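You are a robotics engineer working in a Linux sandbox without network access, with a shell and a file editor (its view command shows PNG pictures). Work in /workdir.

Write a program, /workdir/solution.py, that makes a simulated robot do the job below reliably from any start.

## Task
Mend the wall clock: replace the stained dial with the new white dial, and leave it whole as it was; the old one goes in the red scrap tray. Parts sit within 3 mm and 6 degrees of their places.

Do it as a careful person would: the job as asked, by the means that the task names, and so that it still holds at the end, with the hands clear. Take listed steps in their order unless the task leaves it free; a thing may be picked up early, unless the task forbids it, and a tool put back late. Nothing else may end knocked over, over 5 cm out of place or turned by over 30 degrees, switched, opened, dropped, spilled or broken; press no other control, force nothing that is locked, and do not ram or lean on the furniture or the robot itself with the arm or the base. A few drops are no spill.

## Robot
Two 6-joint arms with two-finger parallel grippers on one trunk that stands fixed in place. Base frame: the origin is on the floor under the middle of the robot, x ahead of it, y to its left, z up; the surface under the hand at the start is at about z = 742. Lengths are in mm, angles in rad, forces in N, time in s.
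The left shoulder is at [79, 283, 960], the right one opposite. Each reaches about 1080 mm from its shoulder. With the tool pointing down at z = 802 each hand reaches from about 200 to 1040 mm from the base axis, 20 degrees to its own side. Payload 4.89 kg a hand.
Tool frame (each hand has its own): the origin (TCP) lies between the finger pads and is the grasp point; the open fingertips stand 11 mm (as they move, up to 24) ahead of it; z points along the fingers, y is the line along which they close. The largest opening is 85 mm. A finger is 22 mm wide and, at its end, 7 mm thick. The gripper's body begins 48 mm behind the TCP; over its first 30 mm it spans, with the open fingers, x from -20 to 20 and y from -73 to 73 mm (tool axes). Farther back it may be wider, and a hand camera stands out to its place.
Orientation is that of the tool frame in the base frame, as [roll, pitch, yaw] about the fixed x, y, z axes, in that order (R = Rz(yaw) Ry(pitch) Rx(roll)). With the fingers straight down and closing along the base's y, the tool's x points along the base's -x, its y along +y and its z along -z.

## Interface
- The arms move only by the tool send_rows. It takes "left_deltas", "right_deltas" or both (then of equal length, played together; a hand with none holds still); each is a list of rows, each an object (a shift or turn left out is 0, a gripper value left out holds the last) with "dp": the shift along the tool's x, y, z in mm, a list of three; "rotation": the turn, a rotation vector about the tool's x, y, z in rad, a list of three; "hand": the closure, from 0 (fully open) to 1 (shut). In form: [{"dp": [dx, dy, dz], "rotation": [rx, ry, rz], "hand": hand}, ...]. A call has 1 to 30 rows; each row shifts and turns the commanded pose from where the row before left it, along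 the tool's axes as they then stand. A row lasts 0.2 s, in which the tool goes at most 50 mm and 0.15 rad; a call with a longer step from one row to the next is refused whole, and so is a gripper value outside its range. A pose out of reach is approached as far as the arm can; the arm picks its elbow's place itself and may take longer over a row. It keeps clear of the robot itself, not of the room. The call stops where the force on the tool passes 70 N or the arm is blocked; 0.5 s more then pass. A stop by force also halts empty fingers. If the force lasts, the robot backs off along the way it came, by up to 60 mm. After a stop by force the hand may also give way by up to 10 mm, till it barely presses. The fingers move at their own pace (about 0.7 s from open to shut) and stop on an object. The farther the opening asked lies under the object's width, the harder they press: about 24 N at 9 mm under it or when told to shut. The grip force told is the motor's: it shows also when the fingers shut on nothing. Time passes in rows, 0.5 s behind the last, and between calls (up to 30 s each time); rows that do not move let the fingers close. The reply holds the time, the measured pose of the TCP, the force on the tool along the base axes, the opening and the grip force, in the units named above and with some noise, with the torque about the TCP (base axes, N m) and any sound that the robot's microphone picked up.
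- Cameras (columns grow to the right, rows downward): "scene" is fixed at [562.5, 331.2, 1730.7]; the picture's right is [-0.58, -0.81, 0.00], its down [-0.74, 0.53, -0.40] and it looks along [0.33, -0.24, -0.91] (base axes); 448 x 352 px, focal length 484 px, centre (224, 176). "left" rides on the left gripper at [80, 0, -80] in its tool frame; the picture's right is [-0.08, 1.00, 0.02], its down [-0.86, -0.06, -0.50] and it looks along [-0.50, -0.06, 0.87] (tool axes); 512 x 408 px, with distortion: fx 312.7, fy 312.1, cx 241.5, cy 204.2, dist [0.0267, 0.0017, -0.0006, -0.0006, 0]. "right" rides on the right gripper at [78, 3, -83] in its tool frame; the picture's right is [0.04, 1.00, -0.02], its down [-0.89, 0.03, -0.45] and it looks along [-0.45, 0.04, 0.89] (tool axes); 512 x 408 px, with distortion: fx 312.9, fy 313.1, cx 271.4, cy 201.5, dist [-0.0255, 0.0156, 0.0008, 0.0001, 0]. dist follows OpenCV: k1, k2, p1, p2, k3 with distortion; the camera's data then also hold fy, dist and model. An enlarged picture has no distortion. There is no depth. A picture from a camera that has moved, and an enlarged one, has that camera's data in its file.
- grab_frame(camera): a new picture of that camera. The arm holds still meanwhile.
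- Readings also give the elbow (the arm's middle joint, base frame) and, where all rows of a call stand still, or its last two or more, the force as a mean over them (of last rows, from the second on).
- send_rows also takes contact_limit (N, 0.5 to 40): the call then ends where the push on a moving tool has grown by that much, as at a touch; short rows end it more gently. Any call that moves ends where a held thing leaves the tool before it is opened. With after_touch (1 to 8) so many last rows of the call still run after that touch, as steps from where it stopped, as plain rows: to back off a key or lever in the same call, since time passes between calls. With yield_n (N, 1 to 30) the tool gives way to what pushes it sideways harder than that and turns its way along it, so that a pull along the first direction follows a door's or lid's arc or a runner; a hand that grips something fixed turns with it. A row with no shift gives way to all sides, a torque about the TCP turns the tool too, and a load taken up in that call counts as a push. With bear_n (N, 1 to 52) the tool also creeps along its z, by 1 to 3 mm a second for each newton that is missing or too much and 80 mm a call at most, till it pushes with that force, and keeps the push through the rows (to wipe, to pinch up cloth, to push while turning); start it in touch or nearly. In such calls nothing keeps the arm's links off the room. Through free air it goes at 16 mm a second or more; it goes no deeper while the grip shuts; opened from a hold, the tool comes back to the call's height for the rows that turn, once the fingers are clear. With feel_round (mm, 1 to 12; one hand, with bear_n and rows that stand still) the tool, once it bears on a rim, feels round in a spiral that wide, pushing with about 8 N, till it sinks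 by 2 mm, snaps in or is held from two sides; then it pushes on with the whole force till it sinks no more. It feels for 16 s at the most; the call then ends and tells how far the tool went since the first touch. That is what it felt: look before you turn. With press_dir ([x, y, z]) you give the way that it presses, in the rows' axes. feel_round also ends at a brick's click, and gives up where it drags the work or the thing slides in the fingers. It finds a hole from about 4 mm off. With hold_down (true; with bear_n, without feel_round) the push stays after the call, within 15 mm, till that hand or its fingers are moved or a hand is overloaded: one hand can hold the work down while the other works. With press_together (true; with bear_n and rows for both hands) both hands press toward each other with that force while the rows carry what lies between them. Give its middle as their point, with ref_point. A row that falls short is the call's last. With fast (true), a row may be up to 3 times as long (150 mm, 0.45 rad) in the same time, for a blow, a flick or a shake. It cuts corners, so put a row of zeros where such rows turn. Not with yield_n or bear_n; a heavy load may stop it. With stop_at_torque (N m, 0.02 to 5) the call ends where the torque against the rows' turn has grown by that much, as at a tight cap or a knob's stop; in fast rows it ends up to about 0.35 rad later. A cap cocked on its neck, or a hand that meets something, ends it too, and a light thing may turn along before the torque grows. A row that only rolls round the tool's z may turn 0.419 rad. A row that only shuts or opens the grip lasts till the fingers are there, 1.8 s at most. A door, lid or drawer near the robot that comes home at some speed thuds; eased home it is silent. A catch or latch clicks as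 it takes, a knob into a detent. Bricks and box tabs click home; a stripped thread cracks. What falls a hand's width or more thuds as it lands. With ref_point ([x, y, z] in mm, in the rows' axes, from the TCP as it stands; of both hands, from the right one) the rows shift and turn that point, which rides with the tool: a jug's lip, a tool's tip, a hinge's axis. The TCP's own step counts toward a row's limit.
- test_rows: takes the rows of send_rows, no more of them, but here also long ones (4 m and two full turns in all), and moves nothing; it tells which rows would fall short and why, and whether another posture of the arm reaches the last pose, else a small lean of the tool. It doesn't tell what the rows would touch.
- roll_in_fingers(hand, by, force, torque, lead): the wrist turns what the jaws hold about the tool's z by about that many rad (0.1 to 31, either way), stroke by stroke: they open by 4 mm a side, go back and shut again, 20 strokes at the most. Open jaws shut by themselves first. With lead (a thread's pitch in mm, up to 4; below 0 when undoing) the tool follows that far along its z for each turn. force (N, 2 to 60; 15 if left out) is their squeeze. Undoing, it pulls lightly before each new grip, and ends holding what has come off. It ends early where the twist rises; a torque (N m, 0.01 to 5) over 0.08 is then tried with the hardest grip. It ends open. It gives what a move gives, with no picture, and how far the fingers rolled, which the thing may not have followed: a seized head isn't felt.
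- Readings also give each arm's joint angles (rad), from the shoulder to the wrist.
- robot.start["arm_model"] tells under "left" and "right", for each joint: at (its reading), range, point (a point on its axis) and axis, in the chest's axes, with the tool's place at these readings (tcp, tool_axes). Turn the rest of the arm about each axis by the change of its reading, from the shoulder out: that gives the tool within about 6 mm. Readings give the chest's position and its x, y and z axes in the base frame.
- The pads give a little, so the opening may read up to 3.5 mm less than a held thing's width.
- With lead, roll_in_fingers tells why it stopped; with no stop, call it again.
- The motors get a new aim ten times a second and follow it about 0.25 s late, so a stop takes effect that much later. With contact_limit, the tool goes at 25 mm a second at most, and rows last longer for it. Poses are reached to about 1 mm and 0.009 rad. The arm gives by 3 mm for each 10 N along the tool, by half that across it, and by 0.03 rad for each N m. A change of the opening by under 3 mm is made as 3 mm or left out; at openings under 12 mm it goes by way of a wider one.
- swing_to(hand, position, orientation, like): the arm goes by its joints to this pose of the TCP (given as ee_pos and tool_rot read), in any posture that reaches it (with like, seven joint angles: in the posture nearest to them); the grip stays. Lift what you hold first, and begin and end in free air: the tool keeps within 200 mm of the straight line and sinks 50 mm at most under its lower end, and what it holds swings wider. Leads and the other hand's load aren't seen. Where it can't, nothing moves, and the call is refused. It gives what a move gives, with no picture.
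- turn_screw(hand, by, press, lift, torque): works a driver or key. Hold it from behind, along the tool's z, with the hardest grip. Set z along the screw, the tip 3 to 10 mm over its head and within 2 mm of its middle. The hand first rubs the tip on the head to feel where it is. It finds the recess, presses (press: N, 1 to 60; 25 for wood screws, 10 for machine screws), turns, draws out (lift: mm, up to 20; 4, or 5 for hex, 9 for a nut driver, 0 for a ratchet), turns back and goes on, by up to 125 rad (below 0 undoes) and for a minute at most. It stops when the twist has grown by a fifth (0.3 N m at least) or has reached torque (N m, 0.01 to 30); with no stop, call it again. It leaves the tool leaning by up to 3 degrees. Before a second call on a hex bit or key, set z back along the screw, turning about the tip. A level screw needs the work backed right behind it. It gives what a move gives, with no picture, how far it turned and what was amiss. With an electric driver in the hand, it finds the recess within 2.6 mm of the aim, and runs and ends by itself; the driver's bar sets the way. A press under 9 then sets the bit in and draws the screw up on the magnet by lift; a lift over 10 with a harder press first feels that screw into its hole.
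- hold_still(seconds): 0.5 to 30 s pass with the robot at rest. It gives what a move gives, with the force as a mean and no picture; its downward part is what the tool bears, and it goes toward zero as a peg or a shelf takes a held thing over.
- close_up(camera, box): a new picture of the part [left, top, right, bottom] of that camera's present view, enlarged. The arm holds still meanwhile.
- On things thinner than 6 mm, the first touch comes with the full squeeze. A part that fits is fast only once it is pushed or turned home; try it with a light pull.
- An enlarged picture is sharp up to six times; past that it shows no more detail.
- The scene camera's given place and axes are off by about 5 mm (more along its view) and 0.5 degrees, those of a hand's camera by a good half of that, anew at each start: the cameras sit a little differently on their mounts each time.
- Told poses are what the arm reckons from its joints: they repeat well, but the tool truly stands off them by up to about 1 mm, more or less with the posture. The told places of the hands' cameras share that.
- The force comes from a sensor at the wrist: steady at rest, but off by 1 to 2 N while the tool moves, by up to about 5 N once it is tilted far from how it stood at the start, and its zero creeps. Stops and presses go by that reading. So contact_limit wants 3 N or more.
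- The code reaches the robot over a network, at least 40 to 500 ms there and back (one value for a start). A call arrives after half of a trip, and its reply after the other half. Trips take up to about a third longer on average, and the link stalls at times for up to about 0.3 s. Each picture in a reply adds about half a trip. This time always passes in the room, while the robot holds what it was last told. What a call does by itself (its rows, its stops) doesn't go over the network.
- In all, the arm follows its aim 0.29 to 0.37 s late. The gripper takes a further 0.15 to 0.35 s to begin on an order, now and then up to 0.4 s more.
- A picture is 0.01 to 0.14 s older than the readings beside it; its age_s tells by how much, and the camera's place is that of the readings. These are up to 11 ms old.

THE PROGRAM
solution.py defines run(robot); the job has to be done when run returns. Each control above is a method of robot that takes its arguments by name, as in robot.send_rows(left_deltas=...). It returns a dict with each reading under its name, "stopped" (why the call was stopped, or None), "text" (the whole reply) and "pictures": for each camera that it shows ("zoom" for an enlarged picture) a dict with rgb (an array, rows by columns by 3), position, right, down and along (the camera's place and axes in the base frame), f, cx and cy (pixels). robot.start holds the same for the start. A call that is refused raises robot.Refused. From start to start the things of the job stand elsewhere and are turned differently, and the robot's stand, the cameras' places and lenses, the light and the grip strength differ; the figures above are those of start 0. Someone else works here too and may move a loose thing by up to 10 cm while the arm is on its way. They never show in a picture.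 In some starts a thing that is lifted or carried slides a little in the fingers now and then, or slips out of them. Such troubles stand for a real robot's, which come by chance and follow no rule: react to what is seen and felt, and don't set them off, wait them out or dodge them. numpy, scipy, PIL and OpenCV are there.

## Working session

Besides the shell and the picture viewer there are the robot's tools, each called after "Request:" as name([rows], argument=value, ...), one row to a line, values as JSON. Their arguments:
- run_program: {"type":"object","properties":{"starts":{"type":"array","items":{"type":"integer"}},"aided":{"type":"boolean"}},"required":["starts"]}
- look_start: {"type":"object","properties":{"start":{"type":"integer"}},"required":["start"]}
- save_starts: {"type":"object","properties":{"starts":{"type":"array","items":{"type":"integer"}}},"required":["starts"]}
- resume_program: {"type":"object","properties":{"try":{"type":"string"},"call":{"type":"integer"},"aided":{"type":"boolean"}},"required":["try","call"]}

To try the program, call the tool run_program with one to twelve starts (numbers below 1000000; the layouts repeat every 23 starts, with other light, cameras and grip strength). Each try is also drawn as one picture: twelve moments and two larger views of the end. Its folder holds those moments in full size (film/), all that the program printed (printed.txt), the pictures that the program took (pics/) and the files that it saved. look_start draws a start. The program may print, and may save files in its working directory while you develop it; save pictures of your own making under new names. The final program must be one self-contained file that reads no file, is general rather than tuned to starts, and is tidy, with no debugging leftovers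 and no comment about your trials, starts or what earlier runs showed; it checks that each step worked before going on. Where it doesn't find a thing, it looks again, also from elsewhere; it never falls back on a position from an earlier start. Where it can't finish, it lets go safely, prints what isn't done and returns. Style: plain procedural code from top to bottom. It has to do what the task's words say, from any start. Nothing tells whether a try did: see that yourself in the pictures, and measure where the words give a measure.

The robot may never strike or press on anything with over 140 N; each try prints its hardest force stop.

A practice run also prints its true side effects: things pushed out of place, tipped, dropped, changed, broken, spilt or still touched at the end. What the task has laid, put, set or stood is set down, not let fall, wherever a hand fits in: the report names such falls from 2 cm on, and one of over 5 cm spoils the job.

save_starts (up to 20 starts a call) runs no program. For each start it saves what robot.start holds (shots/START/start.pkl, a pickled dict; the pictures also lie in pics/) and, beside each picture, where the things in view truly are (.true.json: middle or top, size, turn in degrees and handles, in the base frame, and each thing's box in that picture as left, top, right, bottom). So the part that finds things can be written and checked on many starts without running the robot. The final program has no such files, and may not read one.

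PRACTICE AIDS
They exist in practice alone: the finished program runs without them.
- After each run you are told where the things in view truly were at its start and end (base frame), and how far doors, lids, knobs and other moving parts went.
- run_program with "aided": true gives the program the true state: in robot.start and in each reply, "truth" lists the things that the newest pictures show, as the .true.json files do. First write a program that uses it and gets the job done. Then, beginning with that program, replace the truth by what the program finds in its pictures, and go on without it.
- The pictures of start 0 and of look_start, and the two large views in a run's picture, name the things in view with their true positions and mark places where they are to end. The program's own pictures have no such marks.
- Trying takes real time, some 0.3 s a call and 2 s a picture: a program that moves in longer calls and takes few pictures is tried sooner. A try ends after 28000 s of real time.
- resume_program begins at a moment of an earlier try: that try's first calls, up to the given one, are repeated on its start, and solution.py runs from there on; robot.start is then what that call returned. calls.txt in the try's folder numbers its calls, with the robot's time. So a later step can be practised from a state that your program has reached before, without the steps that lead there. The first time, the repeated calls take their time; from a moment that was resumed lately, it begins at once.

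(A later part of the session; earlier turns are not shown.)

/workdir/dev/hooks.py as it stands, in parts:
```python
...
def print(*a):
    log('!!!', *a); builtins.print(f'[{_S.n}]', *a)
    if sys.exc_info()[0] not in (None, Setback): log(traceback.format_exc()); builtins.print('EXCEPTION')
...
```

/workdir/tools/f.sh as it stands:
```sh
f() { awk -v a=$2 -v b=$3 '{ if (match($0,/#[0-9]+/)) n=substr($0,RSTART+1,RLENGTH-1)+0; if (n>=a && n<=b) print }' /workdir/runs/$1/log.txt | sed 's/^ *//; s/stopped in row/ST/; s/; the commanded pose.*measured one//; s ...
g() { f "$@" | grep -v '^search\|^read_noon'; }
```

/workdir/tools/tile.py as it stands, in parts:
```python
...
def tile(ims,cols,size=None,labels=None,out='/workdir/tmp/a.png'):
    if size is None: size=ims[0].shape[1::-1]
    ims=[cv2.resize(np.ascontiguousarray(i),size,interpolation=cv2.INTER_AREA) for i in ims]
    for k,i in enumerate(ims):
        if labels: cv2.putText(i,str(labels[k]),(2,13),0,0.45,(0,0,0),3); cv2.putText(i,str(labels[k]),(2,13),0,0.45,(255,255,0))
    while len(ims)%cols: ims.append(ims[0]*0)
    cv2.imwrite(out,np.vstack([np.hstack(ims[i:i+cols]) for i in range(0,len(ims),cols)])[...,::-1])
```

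Request:
run_program(starts=[14,12,18], aided=true)

```text
start 14: the program ran to its end; ended at 579 s after 280 calls; force stops 0; side effects: none; picture: runs/027_start14/film.png
truly, at the start (base frame, mm): clock case middle [803.0, -11.0, 774.0], turned -91.0 degrees; white dial middle [873.0, -311.0, 750.0], turned -129.0 degrees; hour hand middle [788.0, -25.0, 782.0], turned 179.0 degrees; minute hand middle [811.0, -11.0, 792.0], turned -91.0 degrees; brass hand cap middle [788.0, -11.0, 805.0], turned -91.0 degrees; cream bezel middle [788.0, -11.0, 784.0], turned -91.0 degrees; stained dial middle [793.0, -11.0, 782.0], turned -91.0 degrees; scrap top [872.0, 243.0, 746.0], turned -76.0 degrees; red scrap tray middle [872.0, 243.0, 755.0], turned -76.0 degrees; green paint sample middle [559.0, -504.0, 762.0], turned -60.0 degrees; fern stamp middle [715.0, -495.0, 754.0], turned -8.0 degrees; pink knob pack middle [805.0, -541.0, 788.0], turned -3.0 degrees; blue paint sample middle [531.0, -581.0, 762.0], turned -58.0 degrees; dark wax puck middle [640.0, -597.0, 755.0], turned 126.0 degrees
truly, at the end (base frame, mm): clock case middle [803.0, -11.0, 774.0], turned -91.0 degrees; white dial middle [793.0, -11.0, 782.0], turned -91.0 degrees; hour hand middle [789.0, -25.0, 782.0], turned 179.0 degrees; minute hand middle [811.0, -11.0, 792.0], turned -91.0 degrees; brass hand cap middle [788.0, -11.0, 805.0], turned -91.0 degrees; cream bezel middle [788.0, -11.0, 784.0], turned -91.0 degrees; stained dial middle [870.0, 253.0, 754.0], turned -67.0 degrees; scrap top [872.0, 243.0, 746.0], turned -76.0 degrees; green paint sample middle [559.0, -504.0, 762.0], turned -60.0 degrees; blue paint sample middle [531.0, -581.0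, 762.0], turned -58.0 degrees
[278] The clock is mended and the stained dial lies in the tray.

start 12: the program ran to its end; ended at 985 s after 498 calls; force stops 0; side effects: none; picture: runs/027_start12/film.png
truly, at the start (base frame, mm): clock case middle [862.0, -17.0, 763.0], turned -109.0 degrees; white dial middle [812.0, -266.0, 740.0], turned 77.0 degrees; hour hand middle [844.0, -25.0, 771.0], turned 161.0 degrees; minute hand middle [870.0, -20.0, 781.0], turned -109.0 degrees; brass hand cap middle [849.0, -13.0, 794.0], turned -109.0 degrees; cream bezel middle [849.0, -13.0, 773.0], turned -109.0 degrees; stained dial middle [853.0, -14.0, 771.0], turned -109.0 degrees; scrap top [972.0, 237.0, 736.0], turned -69.0 degrees; fern stamp middle [720.0, -493.0, 743.0], turned 7.0 degrees
truly, at the end (base frame, mm): clock case middle [856.0, 8.0, 763.0], turned -108.0 degrees; white dial middle [847.0, 11.0, 771.0], turned -108.0 degrees; hour hand middle [839.0, 0.0, 771.0], turned 162.0 degrees; minute hand middle [864.0, 6.0, 781.0], turned -108.0 degrees; brass hand cap middle [843.0, 12.0, 794.0], turned -100.0 degrees; cream bezel middle [843.0, 12.0, 773.0], turned -110.0 degrees; stained dial middle [982.0, 240.0, 744.0], turned -101.0 degrees; scrap top [972.0, 237.0, 736.0], turned -69.0 degrees
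[67] Setback: the cap did not come off
[83] Setback: stopped in row 25 (left hand): the force on the tool changed by as much as was asked; the commanded pose now lies on the row's line, as far along as the tool got
[101] Setback: stopped in row 18 (left hand): the arm was blocked; the commanded pose is now the measured one
[139] Setback: stopped in row 5 (right hand): the held thing left the tool; the commanded pose is now the measured one
[182] Setback: the minute hand cannot be put there as it is held
[207] Setback: the fingers missed the minute hand
[264] Setback: the minute hand does not lie as it did
[310] Setback: stopped in row 7 (right hand): the held thing left the tool; the commanded pose is now the measured one
[357] Setback: the hour hand is not to be seen in the fingers
[394] Setback: stopped in row 7 (right hand): the held thing left the tool; the commanded pose is now the measured one
[496] The clock is mended and the stained dial lies in the tray.

start 18: the program ran to its end; ended at 628 s after 329 calls; force stops 0; side effects: none; picture: runs/027_start18/film.png
truly, at the start (base frame, mm): clock case middle [865.0, -46.0, 777.0], turned -118.0 degrees; white dial middle [866.0, -313.0, 754.0], turned 109.0 degrees; hour hand middle [845.0, -51.0, 786.0], turned 152.0 degrees; minute hand middle [872.0, -50.0, 796.0], turned -118.0 degrees; brass hand cap middle [852.0, -39.0, 810.0], turned -118.0 degrees; cream bezel middle [852.0, -39.0, 788.0], turned -118.0 degrees; stained dial middle [856.0, -41.0, 786.0], turned -118.0 degrees; scrap top [990.0, 215.0, 749.0], turned -123.0 degrees; green paint sample middle [641.0, -496.0, 764.0], turned -52.0 degrees; fern stamp middle [773.0, -486.0, 757.0], turned -15.0 degrees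; blue paint sample middle [595.0, -622.0, 764.0], turned -90.0 degrees; pink knob pack middle [869.0, -583.0, 763.0], turned -74.0 degrees; dark wax puck middle [760.0, -638.0, 759.0], turned -58.0 degrees
truly, at the end (base frame, mm): clock case middle [864.0, -45.0, 777.0], turned -117.0 degrees; white dial middle [855.0, -41.0, 786.0], turned -117.0 degrees; hour hand middle [845.0, -51.0, 786.0], turned 153.0 degrees; minute hand middle [871.0, -49.0, 796.0], turned -117.0 degrees; brass hand cap middle [851.0, -39.0, 810.0], turned -118.0 degrees; cream bezel middle [851.0, -39.0, 788.0], turned -118.0 degrees; stained dial middle [996.0, 219.0, 757.0], turned -123.0 degrees; scrap top [990.0, 215.0, 749.0], turned -123.0 degrees; green paint sample middle [641.0, -496.0, 764.0], turned -52.0 degrees
[327] The clock is mended and the stained dial lies in the tray.
```

```bash
cd /workdir && . tools/f.sh && g 027_start12 44 125 | cut -c1-175 | grep -v "read_clock_turn"
```

```text
#45 t=97 r 16r p=[849.8,-14.7,868.6] F=[0.2,0.0,-0.2] gap=45.6/0 
track_clock True case at [848.64 -11.77 731.86] yaw -18.5 tilt 0.0 ERR [ 0.35 0.51 -0.14] yaw 0.5 truetilt 0
#47 t=100 r 6r p=[850.0,-14.8,833.2] F=[0.4,0.1,0.6] gap=29.5/0 
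#48 t=101 r 2r p=[849.0,-14.4,833.5] F=[0.4,0.0,0.3] gap=29.5/0 
#49 t=103 r 7r {lim5} p=[849.1,-13.6,813.4] F=[-0.1,0.2,0.7] gap=29.5/0 
#50 t=105 r 2r p=[848.9,-13.6,813.6] F=[-0.3,0.1,0.6] gap=15.6/25 
-- pull_off
#51 t=109 l 15r p=[816.7,106.6,847.5] F=[0.4,-0.9,1.4] gap=61.9/0 
#52 t=115 l 26r {lim8} p=[845.1,3.6,789.9] F=[-0.3,-1.0,1.3] gap=61.9/0 
#53 t=116 l 2r {lim5} p=[845.1,3.7,789.9] F=[-0.9,-0.7,1.3] gap=61.9/0 
#54 t=118 l 2r p=[845.0,3.8,789.8] F=[-0.4,-0.7,0.5] gap=61.9/0 
#55 t=119 l 2r p=[844.3,2.5,790.8] F=[0.2,-1.1,0.6] gap=61.9/0 
#56 t=120 l 2r p=[844.4,2.6,790.8] F=[-0.2,-1.1,0.8] gap=61.9/0 
#57 t=122 l 13r {lim4} p=[844.8,3.9,787.1] F=[0.2,-0.8,1.7] gap=62.4/0 ST 8 
#58 t=127 l 12r {'bear_n': 20,'hold_down': True} p=[844.9,4.0,786.7] F=[-1.6,-0.1,20.9] gap=60.4/4 
#59 t=129 r 6r p=[849.1,-13.6,817.0] F=[4.3,0.6,-9.5] gap=15.6/25 otherF=[-1.7,0.0,21.4] [845.1,4.0,786.6] 
#60 t=132 l 12r {'bear_n': 35,'hold_down': True} p=[848.1,2.1,779.1] F=[6.2,-7.1,30.9] gap=71.5/9 otherF=[4.1,0.9,-8.1] [848.9,-13.6,817.6] 
#61 t=134 r 6r p=[848.6,-13.9,830.5] F=[0.4,0.4,-0.2] gap=0.0/20 otherF=[4.6,-9.7,31.8] [846.4,0.6,769.4] ST 5 (right hand): the held thing left the tool 
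#62 t=136 r 2r p=[848.8,-13.5,829.6] F=[0.7,0.6,0.2] gap=0.0/20 otherF=[3.8,-9.8,33.3] [846.1,1.0,767.2] 
#63 t=138 r 2r p=[849.4,-14.0,830.5] F=[0.7,0.5,0.3] gap=30.0/0 otherF=[3.7,-9.4,32.9] [846.1,1.0,767.2] 
#64 t=139 l 4r p=[845.2,1.7,767.3] F=[7.8,-6.0,17.4] gap=88.3/2 
#65 t=142 l 6r p=[834.7,33.0,789.0] F=[-2.0,-2.7,0.9] gap=61.6/0 
#66 t=144 l 7r p=[815.8,105.6,814.7] F=[0.4,-1.2,0.5] gap=61.9/0 
#67 t=148 l 15r p=[433.1,265.9,1061.6] F=[0.2,-1.0,0.1] gap=61.9/0 
!!! Setback: the cap did not come off
===== cap -> bench (call 67,t=147.6)
plan_move right -> bench [736. 104. 731.86] grip [-1.21 -2.09 26.81] lean 0.15
#68 t=150 r 4r p=[849.7,-13.9,864.5] F=[0.5,0.4,-0.4] gap=30.0/0 
#69 t=154 r 10r p=[847.0,-12.9,867.8] F=[0.7,0.5,0.2] gap=46.0/0 
track_clock True case at [842.79 13.27 731.86] yaw -17.2 tilt 0.0 ERR [ 0.66 1.03 -0.14] yaw -0.2 truetilt 0
plan_move right -> bench [ 868. -148. 731.86] grip [ 0. -2.41 26.81] lean 0.15
#71 t=157 r 6r p=[842.0,11.2,867.9] F=[0.5,-0.1,0.0] gap=46.0/0 
track_clock True case at [842.96 13.26 731.86] yaw -17.1 tilt 0.0 ERR [ 0.83 1.02 -0.14] yaw -0.1 truetilt 0
#73 t=160 r 6r p=[842.1,11.0,832.9] F=[0.2,-0.1,0.4] gap=30.0/0 
#74 t=162 r 7r {lim5} p=[842.3,10.8,812.6] F=[0.7,0.5,0.5] gap=30.0/0 
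#75 t=164 r 2r p=[842.2,10.9,812.7] F=[-0.1,0.9,0.6] gap=15.6/25 
-- pull_off
#76 t=168 l 17r p=[840.0,141.6,832.0] F=[0.2,-0.7,0.7] gap=61.9/0 
#77 t=174 l 26r {lim8} p=[839.6,45.3,787.6] F=[0.4,-1.6,2.4] gap=61.9/0 ST 25 
#78 t=175 r 2r p=[842.2,10.9,812.6] F=[0.1,0.6,0.5] gap=15.6/25 
#79 t=177 r 2r p=[842.1,10.9,812.7] F=[0.6,0.5,0.7] gap=30.0/0 
#80 t=178 l 4r p=[839.6,47.2,792.6] F=[0.2,-0.6,0.5] gap=61.9/0 
#81 t=180 l 6r p=[840.4,78.7,824.1] F=[0.5,-0.5,-0.2] gap=61.9/0 
#82 t=183 l 7r p=[841.8,153.9,848.6] F=[0.4,-0.9,0.5] gap=61.9/0 
#83 t=187 l 16r p=[433.4,272.1,1065.0] F=[-0.1,-0.4,-0.5] gap=61.9/0 
!!! Setback: ST 25; the commanded pose now lies on the row's line,as far along as the tool got
===== cap -> bench (call 83,t=186.7)
plan_move right -> bench [ 868. -148. 731.86] grip [-1.21 -2.09 26.81] lean 0.15
#84 t=189 r 5r p=[842.2,10.9,867.9] F=[0.5,0.3,-0.4] gap=30.0/0 
#85 t=191 r 6r p=[841.5,11.8,867.6] F=[0.3,0.1,-0.5] gap=46.0/0 
track_clock True case at [843.22 13.05 731.86] yaw -17.0 tilt 0.0 ERR [ 1.08 0.81 -0.14] yaw -0.0 truetilt 0
#87 t=194 r 6r p=[841.6,11.2,832.4] F=[0.3,0.5,0.3] gap=30.0/0 
#88 t=195 r 2r p=[841.7,11.3,833.6] F=[0.6,0.5,0.2] gap=30.0/0 
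#89 t=198 r 7r {lim5} p=[841.9,11.4,813.6] F=[0.3,0.3,0.5] gap=30.0/0 
#90 t=199 r 2r p=[841.9,11.4,813.6] F=[0.3,0.4,0.1] gap=15.6/24 
-- pull_off
#91 t=204 l 19r p=[833.2,156.4,878.4] F=[0.5,-0.5,0.5] gap=61.9/0 ST 18 (left hand): the arm was blocked ['the left forearm leant on something,up to 60 N']
#92 t=205 r 2r p=[841.3,11.5,813.7] F=[0.8,-0.6,-0.1] gap=15.6/25 
#93 t=207 r 2r p=[841.4,11.5,813.7] F=[0.3,0.3,0.1] gap=29.5/0 
#94 t=209 l 4r p=[834.0,155.5,885.5] F=[0.1,-1.3,-0.4] gap=61.9/0 
#95 t=210 l 6r p=[830.7,156.4,890.9] F=[0.7,-0.8,0.4] gap=61.9/0 ST 4 (left hand): the arm was blocked (forearm on something outside) ['the left forearm leant on something,up 
#96 t=212 l 6r p=[824.6,145.5,890.5] F=[0.0,-0.7,0.0] gap=61.9/0 ST 4 (left hand): the arm was blocked (forearm on something outside) ['the left forearm leant on something,up 
#97 t=215 l 7r p=[823.1,145.1,897.9] F=[1.0,-0.3,0.2] gap=61.9/0 ST 6 (left hand): the arm was blocked ['the left forearm leant on something,up to 75 N']
#98 t=217 l 10r p=[818.9,145.4,900.8] F=[0.3,0.3,0.4] gap=61.9/0 ST 4 (left hand): the arm was blocked (forearm on something outside) ['the left forearm leant on something,up 
#99 t=219 l 10r p=[816.5,145.2,903.1] F=[0.9,0.1,-0.4] gap=61.9/0 ST 4 (left hand): the arm was blocked (forearm on something outside) ['the left forearm leant on something,up
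#100 t=221 l 10r p=[814.1,145.5,905.3] F=[0.9,-0.1,-0.4] gap=61.9/0 ST 4 (left hand): the arm was blocked (forearm on something outside) ['the left forearm leant on something,
#101 t=226 l 17r p=[430.5,270.4,1062.0] F=[0.1,-0.5,0.3] gap=61.9/0 
!!! Setback: ST 18 (left hand): the arm was blocked
===== cap -> bench (call 101,t=225.7)
plan_move right -> bench [ 868. -148. 731.86] grip [ 1.21 -2.09 26.81] lean 0.15
#102 t=228 r 5r p=[841.6,11.1,864.7] F=[0.7,0.2,-0.7] gap=29.5/0 
#103 t=231 r 10r p=[844.0,10.3,868.5] F=[0.8,0.2,0.0] gap=45.6/0 
track_clock True case at [842.88 12.96 731.86] yaw -17.7 tilt 0.0 ERR [ 0.67 0.48 -0.14] yaw 0.3 truetilt 0
#105 t=234 r 6r p=[844.1,10.5,833.4] F=[0.8,0.3,0.0] gap=29.5/0 
#106 t=235 r 2r p=[843.1,10.8,833.5] F=[0.3,0.2,0.0] gap=29.5/0 
#107 t=237 r 7r {lim5} p=[843.2,10.7,813.2] F=[0.5,-0.1,0.2] gap=29.5/0 
#108 t=239 r 2r p=[843.1,10.7,813.3] F=[0.2,-0.1,0.2] gap=15.6/25 
-- pull_off
#109 t=243 l 15r p=[811.0,132.0,845.8] F=[-0.4,-1.3,1.1] gap=61.9/0 
#110 t=249 l 26r {lim8} p=[838.7,27.6,789.7] F=[-0.2,-0.8,0.9] gap=61.9/0 
#111 t=250 l 2r {lim5} p=[838.7,27.7,789.8] F=[-0.1,-0.8,1.1] gap=61.9/0 
#112 t=253 l 13r {lim4} p=[839.3,27.4,787.0] F=[0.2,-0.6,1.5] gap=61.9/0 ST 7 
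#113 t=257 l 12r {'bear_n': 20,'hold_down': True} p=[840.7,27.4,786.2] F=[-0.6,-0.3,19.6] gap=62.4/5 
#114 t=260 r 6r p=[843.0,10.5,821.8] F=[1.0,-0.5,-0.5] gap=15.6/25 otherF=[1.1,-3.5,19.1] [840.7,27.1,784.6] ['heard: pop']
#115 t=262 l 6r p=[839.7,27.4,787.6] F=[0.3,-1.1,2.3] gap=58.8/0 ST 6 (left hand): the held thing left the tool 
#116 t=263 l 3r p=[841.1,26.8,790.9] F=[-0.3,-1.2,-0.4] gap=62.4/0 
#117 t=265 l 6r p=[831.8,58.4,821.4] F=[0.4,-1.7,1.0] gap=62.4/0 
#118 t=268 l 7r p=[811.9,130.5,846.0] F=[-0.2,-1.0,0.2] gap=62.4/0 
#119 t=271 l 15r p=[430.3,269.6,1063.2] F=[-0.3,-0.3,0.3] gap=62.4/0 
#120 t=273 r 3r p=[843.1,10.7,828.5] F=[0.6,0.0,-0.8] gap=15.6/25 
-- set_down
-- line_up
#121 t=276 r 9r p=[867.5,-151.0,803.6] F=[0.7,0.2,0.1] gap=15.6/24 
measure_grip True cap at [ 867.43 -149.17 776.47] yaw -17.1 tilt 0.5 ERR [ 0.43 -0.17 0.47] yaw -6.1 truetilt 1 intool [ 2.28 0.01 26.92]
#124 t=278 r 2r p=[868.4,-149.8,799.6] F=[0.7,-0.2,-0.4] gap=15.6/25 
#125 t=281 r 11r {lim4} p=[867.8,-149.8,762.7] F=[1.1,0.0,-0.2] gap=15.6/24 
```

```bash
cd /workdir && ls runs/025_start14/pics | grep png | tr '\n' ' '; awk '{printf "%s:%s:%s ", $1,int($2),substr($4,1,1)}' runs/025_start14/calls.txt | cut -c600-2000; cat tools/tile.py
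```

```text
000_left.png 000_right.png 000_scene.png 003_left.png 004_right.png 006_scene.png 009_right.png 011_right.png 014_right.png 016_right.png 019_scene.png 020_left.png 021_right.png 022_zoom.png 025_right.png 053_right.png 061_right.png 063_right.png 092_right.png 093_zoom.png 100_right.png 101_zoom.png 105_right.png 115_right.png 116_zoom.png 119_right.png 120_zoom.png 122_right.png 123_zoom.png 125_right.png 126_zoom.png 129_right.png 130_zoom.png 137_right.png 138_zoom.png 145_right.png 146_zoom.png 148_right.png 158_right.png 159_zoom.png 165_right.png 166_zoom.png 173_right.png 174_zoom.png 177_left.png 185_left.png 194_left.png 205_left.png 214_left.png 223_left.png 162:s 75:165:s 76:166:s 77:169:s 78:169:g 79:170:c 80:171:s 81:175:s 82:176:g 83:178:s 84:180:s 85:182:s 86:185:s 87:187:s 88:189:s 89:191:s 90:193:s 91:194:g 92:194:c 93:198:s 94:199:g 95:199:c 96:202:s 97:202:g 98:203:c 99:207:s 100:208:g 101:208:c 102:215:s 103:216:g 104:216:c 105:218:s 106:221:s 107:223:s 108:225:s 109:229:s 110:229:g 111:229:c 112:231:s 113:234:s 114:237:s 115:239:s 116:241:s 117:242:g 118:242:c 119:249:s 120:249:g 121:251:s 122:253:s 123:254:s 124:256:s 125:258:s 126:261:s 127:264:s 128:268:s 129:269:g 130:269:c 131:271:s 132:274:s 133:276:s 134:278:s 135:278:g 136:279:c 137:281:s 138:284:s 139:286:s 140:288:s 141:291:s 142:291:g 143:292:c 144:296:s 145:300:s 146:300:g 147:302:s 148:305:s 149:306:s 150:308:s 151:311:s 152:314:s 153:314:g 154:316:s 155:318:s 156:320:s 157:321:s 158:323:s 159:326:s 160:329:s 161:330:g 162:332:s 163:333:s 164:334:s 165:336:s 166:338:s 167:340:s 168:341:s 169:344:s 170:347:s 171:348:g 172:350:s 173:351:s 174:354:s 175:355:s 176:357:s 177:359:s 178:362:s 179:362:g 180:365:s 181:366:s 182:368:s 183:370:s 184:372:s 185:374:s 186:377:s 187:377:g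 188:380:s 189:382:s 190:384:s 191:385:s 192:388:s 193:392:s 194:393:s 
import cv2,numpy as np
def tile(ims,cols,size=None,labels=None,out='/workdir/tmp/a.png'):
    if size is None: size=ims[0].shape[1::-1]
    ims=[cv2.resize(np.ascontiguousarray(i),size,interpolation=cv2.INTER_AREA) for i in ims]
    for k,i in enumerate(ims):
        if labels: cv2.putText(i,str(labels[k]),(2,13),0,0.45,(0,0,0),3); cv2.putText(i,str(labels[k]),(2,13),0,0.45,(255,255,0))
    while len(ims)%cols: ims.append(ims[0]*0)
    cv2.imwrite(out,np.vstack([np.hstack(ims[i:i+cols]) for i in range(0,len(ims),cols)])[...,::-1])
```

```bash
cd /workdir && . tools/f.sh && grep "map_bench" runs/027_start1[248]/log.txt | cut -c1-200; g 027_start12 128 400 | grep -v '^#[0-9]* t=.*[0-9] $' | grep -v "read_clock_turn\|track_clock True\|^--\|ST [0-9]* $" | cut -c1-165; python3 - <<'E'
import sys; sys.path.insert(0,'tools')
from tile import *
n=['125_right','129_right','145_right','148_right','158_right','165_right','173_right','177_left','185_left']
tile([cv2.imread(f'runs/025_start14/pics/{k}.png')[...,::-1] for k in n],3,(426,340),n)
E
```

```text
runs/027_start12/log.txt:  map_bench [0.8s] front (array([ 0.99, -0.16,  0.  ]), np.float64(613.2545641021076)) wall (array([-0.16, -0.99,  0.  ]), np.float64(-610.7329203181264))
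runs/027_start12/log.txt:  map_bench [0.9s] front (array([ 0.99, -0.16,  0.  ]), np.float64(614.03514563433)) wall (array([-0.16, -0.99,  0.  ]), np.float64(-609.6398238642245))
runs/027_start14/log.txt:  map_bench [0.8s] front (array([ 0.98, -0.22,  0.  ]), np.float64(603.4787584531085)) wall (array([-0.22, -0.98,  0.  ]), np.float64(-670.5259045209777))
runs/027_start14/log.txt:  map_bench [0.8s] front (array([ 0.98, -0.22,  0.  ]), np.float64(599.3509426331461)) wall (array([-0.22, -0.98,  0.  ]), np.float64(-670.1643485878))
runs/027_start18/log.txt:  map_bench [0.8s] front (array([ 0.99, -0.17,  0.  ]), np.float64(610.8217685105493)) wall (array([-0.17, -0.99,  0.  ]), np.float64(-627.3571228028188))
runs/027_start18/log.txt:  map_bench [0.8s] front (array([ 0.99, -0.17,  0.  ]), np.float64(610.7089398697723)) wall (array([-0.17, -0.99,  0.  ]), np.float64(-622.0621967662181))
find_lying True cap at [ 867.77 -148.15 732.15] yaw -17.1 tilt 0.0 ERR [-0.23 -0.15 0.15] yaw -6.1 truetilt 0
===== minute hand -> bench (call 130,t=287.3)
plan_move right -> bench [ 916. -352. 731.86] grip [-0. -0. 25.46] lean 0.00
#139 t=308 r 17r p=[863.0,-91.4,824.2] F=[0.2,0.1,-0.7] gap=0.0/20 ST 5 (right hand): the held thing left the tool 
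!!! Setback: ST 5 (right hand): the held thing left the tool
likely_spots 130 [[852.0,-27.0,770.0],[852.0,23.0,746.0],[838.0,6.0,780.0]]
hunt 14 v31 mark 0.67 at [854.9 -25.43 774.99] tilt 89
find_again True astray minute hand at [854.9 -25.43 774.99] yaw -66.8 tilt 89.5 ERR [17.3 29.81 11.99] yaw -88.8 truetilt 90
===== minute hand -> bench (call 152,t=324.6)
plan_move right -> bench [724. 128. 740.38] grip [ 6.61 19.59 4.93] lean 1.57
find_lying True minute hand at [855.22 -25.95 775.88] yaw -68.2 tilt 89.5 ERR [17.62 29.29 12.88] yaw -90.2 truetilt 90
measure_grip True minute hand at [724.88 128.34 784.09] yaw -157.2 tilt 90.5 ERR [ 35.5 -13.68 9.09] yaw -102.2 truetilt 91 intool [ 1.93 -5. 22.35]
find_lying True minute hand at [719.28 125.98 740.78] yaw -155.7 tilt 90.1 ERR [11.68 24.23 15.78] yaw 91.3 truetilt 90
===== minute hand -> bench (call 171,t=363.6)
plan_move right -> bench [724. 128. 740.41] grip [ 3.2 20.2 4.93] lean 1.57
find_lying True minute hand at [717.02 124.96 740.1 ] yaw -155.5 tilt 90.1 ERR [ 9.42 23.22 15.1 ] yaw 91.5 truetilt 90
measure_grip True minute hand at [727.02 129.57 789.09] yaw -154.0 tilt 91.4 ERR [10.07 23.66 29.09] yaw 92.0 truetilt 90 intool [-2.59 -4.87 17.41]
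!!! Setback: the minute hand cannot be put there as it is held
measure_grip True minute hand at [724.08 127.62 784.94] yaw 117.3 tilt 91.3 ERR [-14.35 -31.7 10.94] yaw -90.7 truetilt 90 intool [-3.63 -4.9 18.86]
find_lying True minute hand at [722.17 132.09 740.15] yaw 118.4 tilt 91.4 ERR [ 24.77 -11.92 15.15] yaw 91.4 truetilt 90
===== minute hand -> bench (call 193,t=399.6)
plan_move right -> bench [ 688. -304. 740.74] grip [-14.78 14.45 4.93] lean 1.57
find_lying True minute hand at [720.41 135.63 740.27] yaw 116.9 tilt 91.4 ERR [23.02 -8.39 15.27] yaw 89.9 truetilt 90
plan_move right -> bench [724. 128. 740.44] grip [ 6.32 19.45 4.93] lean 1.57
find_lying True minute hand at [722.23 132.01 740.86] yaw 118.8 tilt 91.4 ERR [ 24.84 -12. 15.86] yaw 91.8 truetilt 90
plan_move right -> bench [724. 128. 742.09] grip [-6.15 23.05 4.93] lean 1.57
find_lying True minute hand at [722.8 132.52 740.02] yaw 115.6 tilt 91.4 ERR [ 25.4 -11.49 15.02] yaw 88.6 truetilt 90
!!! Setback: the fingers missed the minute hand
likely_spots 130 [[726.0,136.0,736.0]]
hunt 14 v59 mark 0.74 at [722.65 133.11 740.73] tilt 90
find_again True astray minute hand at [722.65 133.11 740.73] yaw 115.2 tilt 90.4 ERR [ 24.59 -12.59 15.73] yaw 90.2 truetilt 90
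===== minute hand -> bench (call 220,t=448.0)
plan_move right -> bench [724. 128. 744.76] grip [-9.02 21.77 8.66] lean 1.41
find_lying True minute hand at [722.55 133.18 740.35] yaw 116.0 tilt 90.4 ERR [ 24.49 -12.52 15.35] yaw 91.0 truetilt 90
measure_grip True minute hand at [718.14 123.48 796. ] yaw 89.2 tilt 15.0 ERR [-2.95 -4.61 26. ] yaw 4.2 truetilt 47 intool [ 7.6 -1.24 15.65]
measure_grip True minute hand at [717.21 124.81 794.41] yaw 109.5 tilt 74.5 ERR [ 6.86 -8.53 37.41] yaw 51.5 truetilt 79 intool [14.89 -0.34 10.44]
measure_grip True minute hand at [723.98 128.67 789.55] yaw 96.7 tilt 47.1 ERR [-11.63 -7.33 26.55] yaw 7.7 truetilt 51 intool [14.94 0.9 10.31]
find_lying True minute hand at [717.84 127.58 744.76] yaw 93.0 tilt 46.5 ERR [-11.48 -4.07 12.76] yaw -11.0 truetilt 0
===== minute hand -> bench (call 247,t=490.8)
plan_move right -> bench [724. 128. 732.48] grip [-3.36 11.43 26.75] lean 0.79
find_lying False minute hand at [717.84 127.58 744.76] yaw 93.0 tilt 46.5 ERR [-11.48 -4.07 12.76] yaw -11.0 truetilt 0
likely_spots 130 [[729.0,133.0,738.0]]
hunt 14 v79 mark 0.82 at [728.84 132.15 731.76] tilt 2
find_again True bench minute hand at [728.84 132.15 731.86] yaw 104.1 tilt 0.0 ERR [-0.48 0.49 -0.14] yaw 0.1 truetilt 0
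!!! Setback: the minute hand does not lie as it did
===== hour hand -> bench (call 264,t=514.5)
plan_move right -> bench [ 688. -304. 731.86] grip [-0. -0. 25.46] lean 0.00
measure_grip True hour hand at [ 688.81 -304.28 775.82] yaw -110.5 tilt 0.8 ERR [ 0.15 0.58 -0.18] yaw 0.5 truetilt 0 intool [-0.06 0.05 25.38]
find_lying True hour hand at [ 688.76 -303.99 731.43] yaw -107.9 tilt 0.0 ERR [-0.25 0.64 -0.57] yaw 0.1 truetilt 0
===== stained dial -> tray (call 283,t=553.6)
plan_move left -> tray [970.89 242.51 735.86] grip [-13.37 -63.84 29.29] lean 0.25
measure_grip True stained dial at [971.64 242.43 781.34] yaw -8.4 tilt 1.2 ERR [-0.41 -0.2 2.34] yaw 0.6 truetilt 1 intool [ 5.07 57.06 43.16]
track_tray True tray at [978.5 237.4 731.86] yaw 19.0 tilt 0.0 ERR [ 6.5 0.4 -0.14] yaw -2.0 truetilt 0
find_lying True stained dial at [977.22 240.72 736.81] yaw -11.1 tilt 0.0 ERR [-0.86 -0.05 0.81] yaw -0.1 truetilt 0
===== white dial -> clock (call 301,t=594.0)
plan_move right -> clock [842.18 12.08 763.42] grip [-56.24 32.47 28.02] lean 0.19
find_lying True white dial at [ 816.23 -266.85 731.89] yaw 167.2 tilt 0.0 ERR [ 0.34 0.05 -0.11] yaw 0.2 truetilt 0
#310 t=615 r 7r p=[863.8,-311.0,780.0] F=[0.8,-0.6,-0.7] gap=0.0/20 ST 7 (right hand): the held thing left the tool 
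!!! Setback: ST 7 (right hand): the held thing left the tool
hunt 50 v92 mark 0.76 at [ 813.1 -265.23 732.24] tilt 0
likely_spots 50 [[813.0,-265.0,732.0]]
hunt 14 v96 mark 0.85 at [ 813.17 -265.48 732.17] tilt 0
find_again True bench white dial at [ 813.19 -265.5 731.86] yaw 168.6 tilt 0.0 ERR [ 0.28 0.33 -0.14] yaw 0.6 truetilt 0
===== white dial -> clock (call 323,t=635.9)
plan_move right -> clock [842.18 12.08 763.42] grip [-64.94 -0. 28.02] lean 0.19
find_lying True white dial at [ 813.01 -265.35 731.92] yaw 168.7 tilt 0.0 ERR [ 0.09 0.49 -0.08] yaw 0.7 truetilt 0
measure_grip True white dial at [ 813.22 -265.72 751.76] yaw 168.7 tilt 0.0 ERR [0.29 0.04 0.76] yaw -0.3 truetilt 0 intool [ -0.07 -58. 39.6 ]
measure_grip True white dial at [922.82 50.18 817.1 ] yaw 16.8 tilt 0.0 ERR [-0.36 0.35 1.1 ] yaw -0.2 truetilt 0 intool [ -0.1 -57.93 40.09]
measure_grip True white dial at [842.95 12.15 815.07] yaw -17.3 tilt 0.5 ERR [-0.22 -0.02 1.07] yaw -0.3 truetilt 0 intool [ -0.11 -57.78 42.65]
lower_to_seat True over 0.1
inspect white dial at [842.78 12.45 763.53] yaw -17.7 tilt 0.1 ERR [-0.41 0.22 0.53] yaw 0.3 truetilt 0
===== hour hand -> clock (call 344,t=680.2)
plan_move right -> clock [842.81 12.53 766.37] grip [-0. -0. 25.46] lean 0.00
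find_lying True hour hand at [ 688.86 -304.37 730.79] yaw -107.9 tilt 0.0 ERR [-0.16 0.27 -1.21] yaw 0.1 truetilt 0
measure_grip False hour hand at [842.52 12.27 818.68] yaw -107.9 tilt 0.5 ERR [-0.01 0.46 1.68] yaw 23.1 truetilt 4 intool [ 0.32 -0.06 25.3 ]
!!! Setback: the hour hand is not to be seen in the fingers
measure_grip False hour hand at [ 843.82 -220.44 777.51] yaw -107.9 tilt 0.1 ERR [ 0.29 -0.25 0.51] yaw 23.1 truetilt 3 intool [ 0.32 -0.06 25.3 ]
find_lying True hour hand at [ 844.19 -219.9 731.67] yaw -130.8 tilt 0.0 ERR [ 0.66 0.29 -0.33] yaw 0.2 truetilt 0
===== hour hand -> clock (call 367,t=721.8)
plan_move right -> clock [842.81 12.53 766.37] grip [-0. -0. 25.46] lean 0.00
find_lying True hour hand at [ 843.7 -220.41 731.07] yaw -130.8 tilt 0.0 ERR [ 0.17 -0.22 -0.93] yaw 0.2 truetilt 0
measure_grip True hour hand at [842.44 12.69 818.41] yaw -107.8 tilt 0.8 ERR [ 0.42 0.33 -0.59] yaw 0.2 truetilt 0 intool [-0.09 -0.04 25.11]
lower_to_seat True over -0.1
inspect hour hand at [842.37 12.21 764.88] yaw -107.9 tilt 0.3 ERR [ 0.36 -0.15 -1.12] yaw 0.1 truetilt 0
===== minute hand -> clock (call 386,t=755.8)
plan_move right -> clock [842.62 12.44 776.24] grip [-0. -0. 25.46] lean 0.00
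find_lying True minute hand at [729.22 132.51 731.32] yaw 104.4 tilt 0.0 ERR [-0.11 0.86 -0.68] yaw 0.4 truetilt 0
#394 t=774 r 7r p=[729.7,132.3,776.5] F=[0.1,-0.2,-0.3] gap=0.0/20 ST 7 (right hand): the held thing left the tool 
!!! Setback: ST 7 (right hand): the held thing left the tool
likely_spots 130 [[728.0,142.0,738.0]]
```

View /workdir/tmp/a.png

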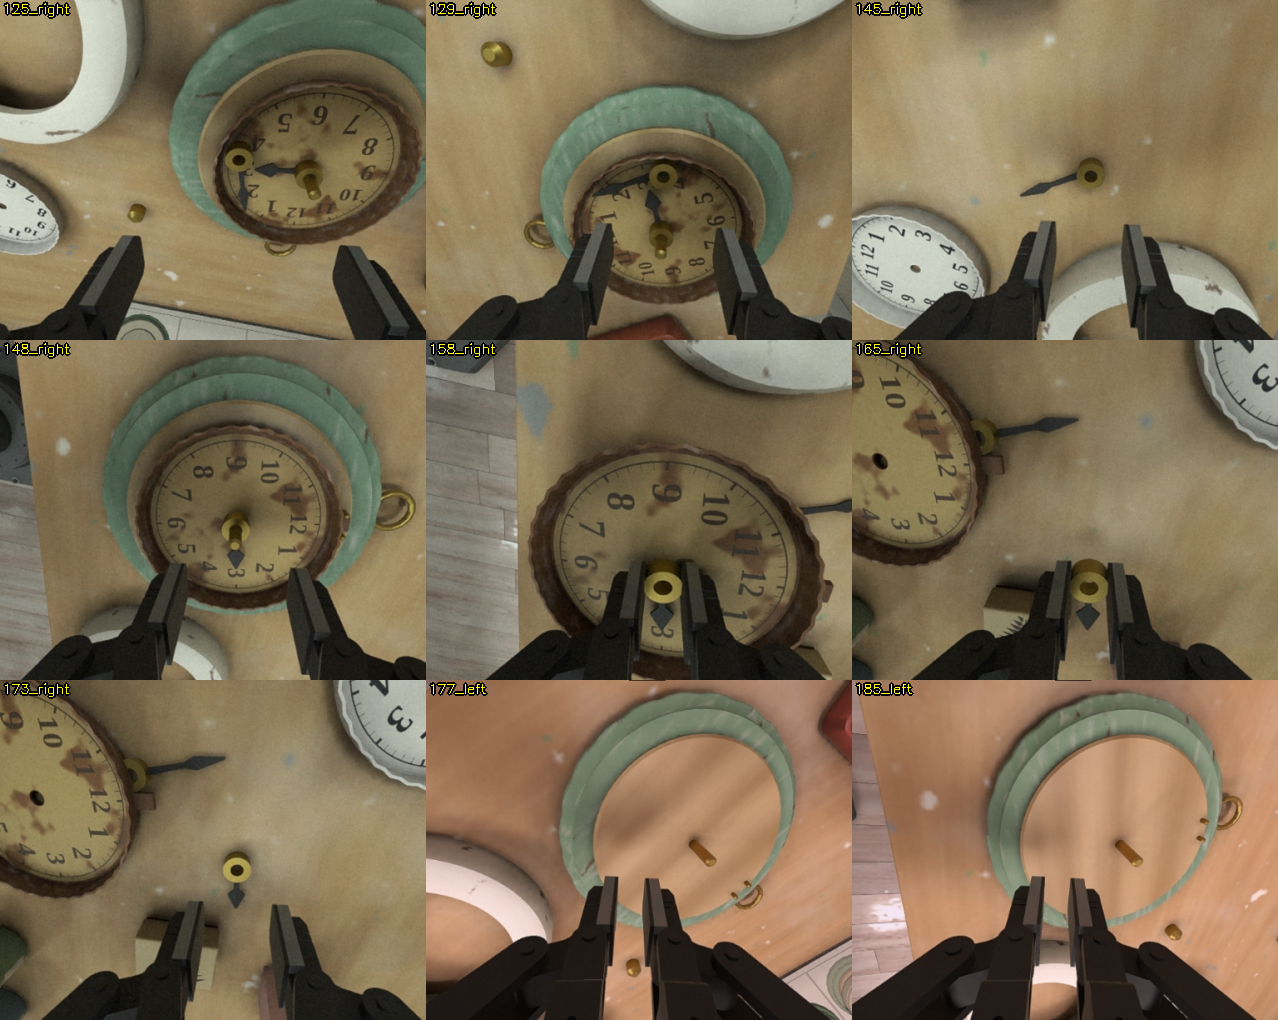

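```bash
cd /workdir
cat > solution.py <<'E'
import numpy as np
def run(robot):
    def show(tag):
        r=robot.grab_frame(camera='right'); T={t['name']:t for t in r['truth']}
        print(tag,r['right_ee_pos'],r['right_force'],r['right_finger_gap'],r['right_grasp_force'],{k:(T[k]['centre'],T[k]['tilt']) for k in('hour hand','stained dial') if k in T}); return r
    def go(dz,n,**k):
        r=robot.send_rows(right_deltas=[{'dp':[0,0,dz/n]}]*n+[{}]*3,**k); print('  go',dz,r['right_ee_pos'],r['right_force'],(r['stopped'] or '')[:40],[l for l in r['text'].splitlines() if l.startswith('heard')])
    def gap(g): robot.send_rows(right_deltas=[{'hand':1-g/85},{}])
    show('start')
    for k in range(3):
        go(-7,10); show('7'); go(-13,4); show('20')
        go(17,6); go(8,16,contact_limit=(3,3,10)[k]); show('down'); gap(33); robot.hold_still(seconds=2); show('open'); go(-1,1); gap(0)
    go(-7,10); show('7'); go(-13,4); show('20')
E
```

```text
(no output)
```

Request:
resume_program(try="025_start14", call=124, aided=true)

```text
start 14: the program crashed; ended at 257 s after 1 calls; force stops 0; side effects: the hand isn't clear of ck hour; picture: runs/028_start14/film.png
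truly, at the start (base frame, mm): clock case middle [803.0, -11.0, 774.0], turned -91.0 degrees; white dial middle [873.0, -311.0, 750.0], turned -129.0 degrees; hour hand middle [788.0, -25.0, 782.0], turned 179.0 degrees; minute hand middle [811.0, -11.0, 792.0], turned -91.0 degrees; brass hand cap middle [788.0, -11.0, 805.0], turned -91.0 degrees; cream bezel middle [788.0, -11.0, 784.0], turned -91.0 degrees; stained dial middle [793.0, -11.0, 782.0], turned -91.0 degrees; scrap top [872.0, 243.0, 746.0], turned -76.0 degrees; red scrap tray middle [872.0, 243.0, 755.0], turned -76.0 degrees; green paint sample middle [559.0, -504.0, 762.0], turned -60.0 degrees; fern stamp middle [715.0, -495.0, 754.0], turned -8.0 degrees; pink knob pack middle [805.0, -541.0, 788.0], turned -3.0 degrees; blue paint sample middle [531.0, -581.0, 762.0], turned -58.0 degrees; dark wax puck middle [640.0, -597.0, 755.0], turned 126.0 degrees
truly, at the end (base frame, mm): clock case middle [803.0, -11.0, 774.0], turned -91.0 degrees; white dial middle [873.0, -311.0, 750.0], turned -129.0 degrees; hour hand middle [788.0, -25.0, 782.0], turned 179.0 degrees; cream bezel middle [690.0, -209.0, 758.0], turned -91.0 degrees; stained dial middle [793.0, -11.0, 782.0], turned -91.0 degrees; scrap top [872.0, 243.0, 746.0], turned -76.0 degrees; red scrap tray middle [872.0, 243.0, 755.0], turned -76.0 degrees; leaflet middle [1190.0, -60.0, 874.0], turned -105.0 degrees
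Traceback (most recent call last):
  File "solution.py", line 9, in run
    show('start')
    ~~~~^^^^^^^^^
  File "solution.py", line 5, in show
    print(tag,r['right_ee_pos'],r['right_force'],r['right_finger_gap'],r['right_grasp_force'],{k:(T[k]['centre'],T[k]['tilt']) for k in('hour hand','stained dial') if k in T}); return r
              ~^^^^^^^^^^^^^^^^
KeyError: 'right_ee_pos'
```

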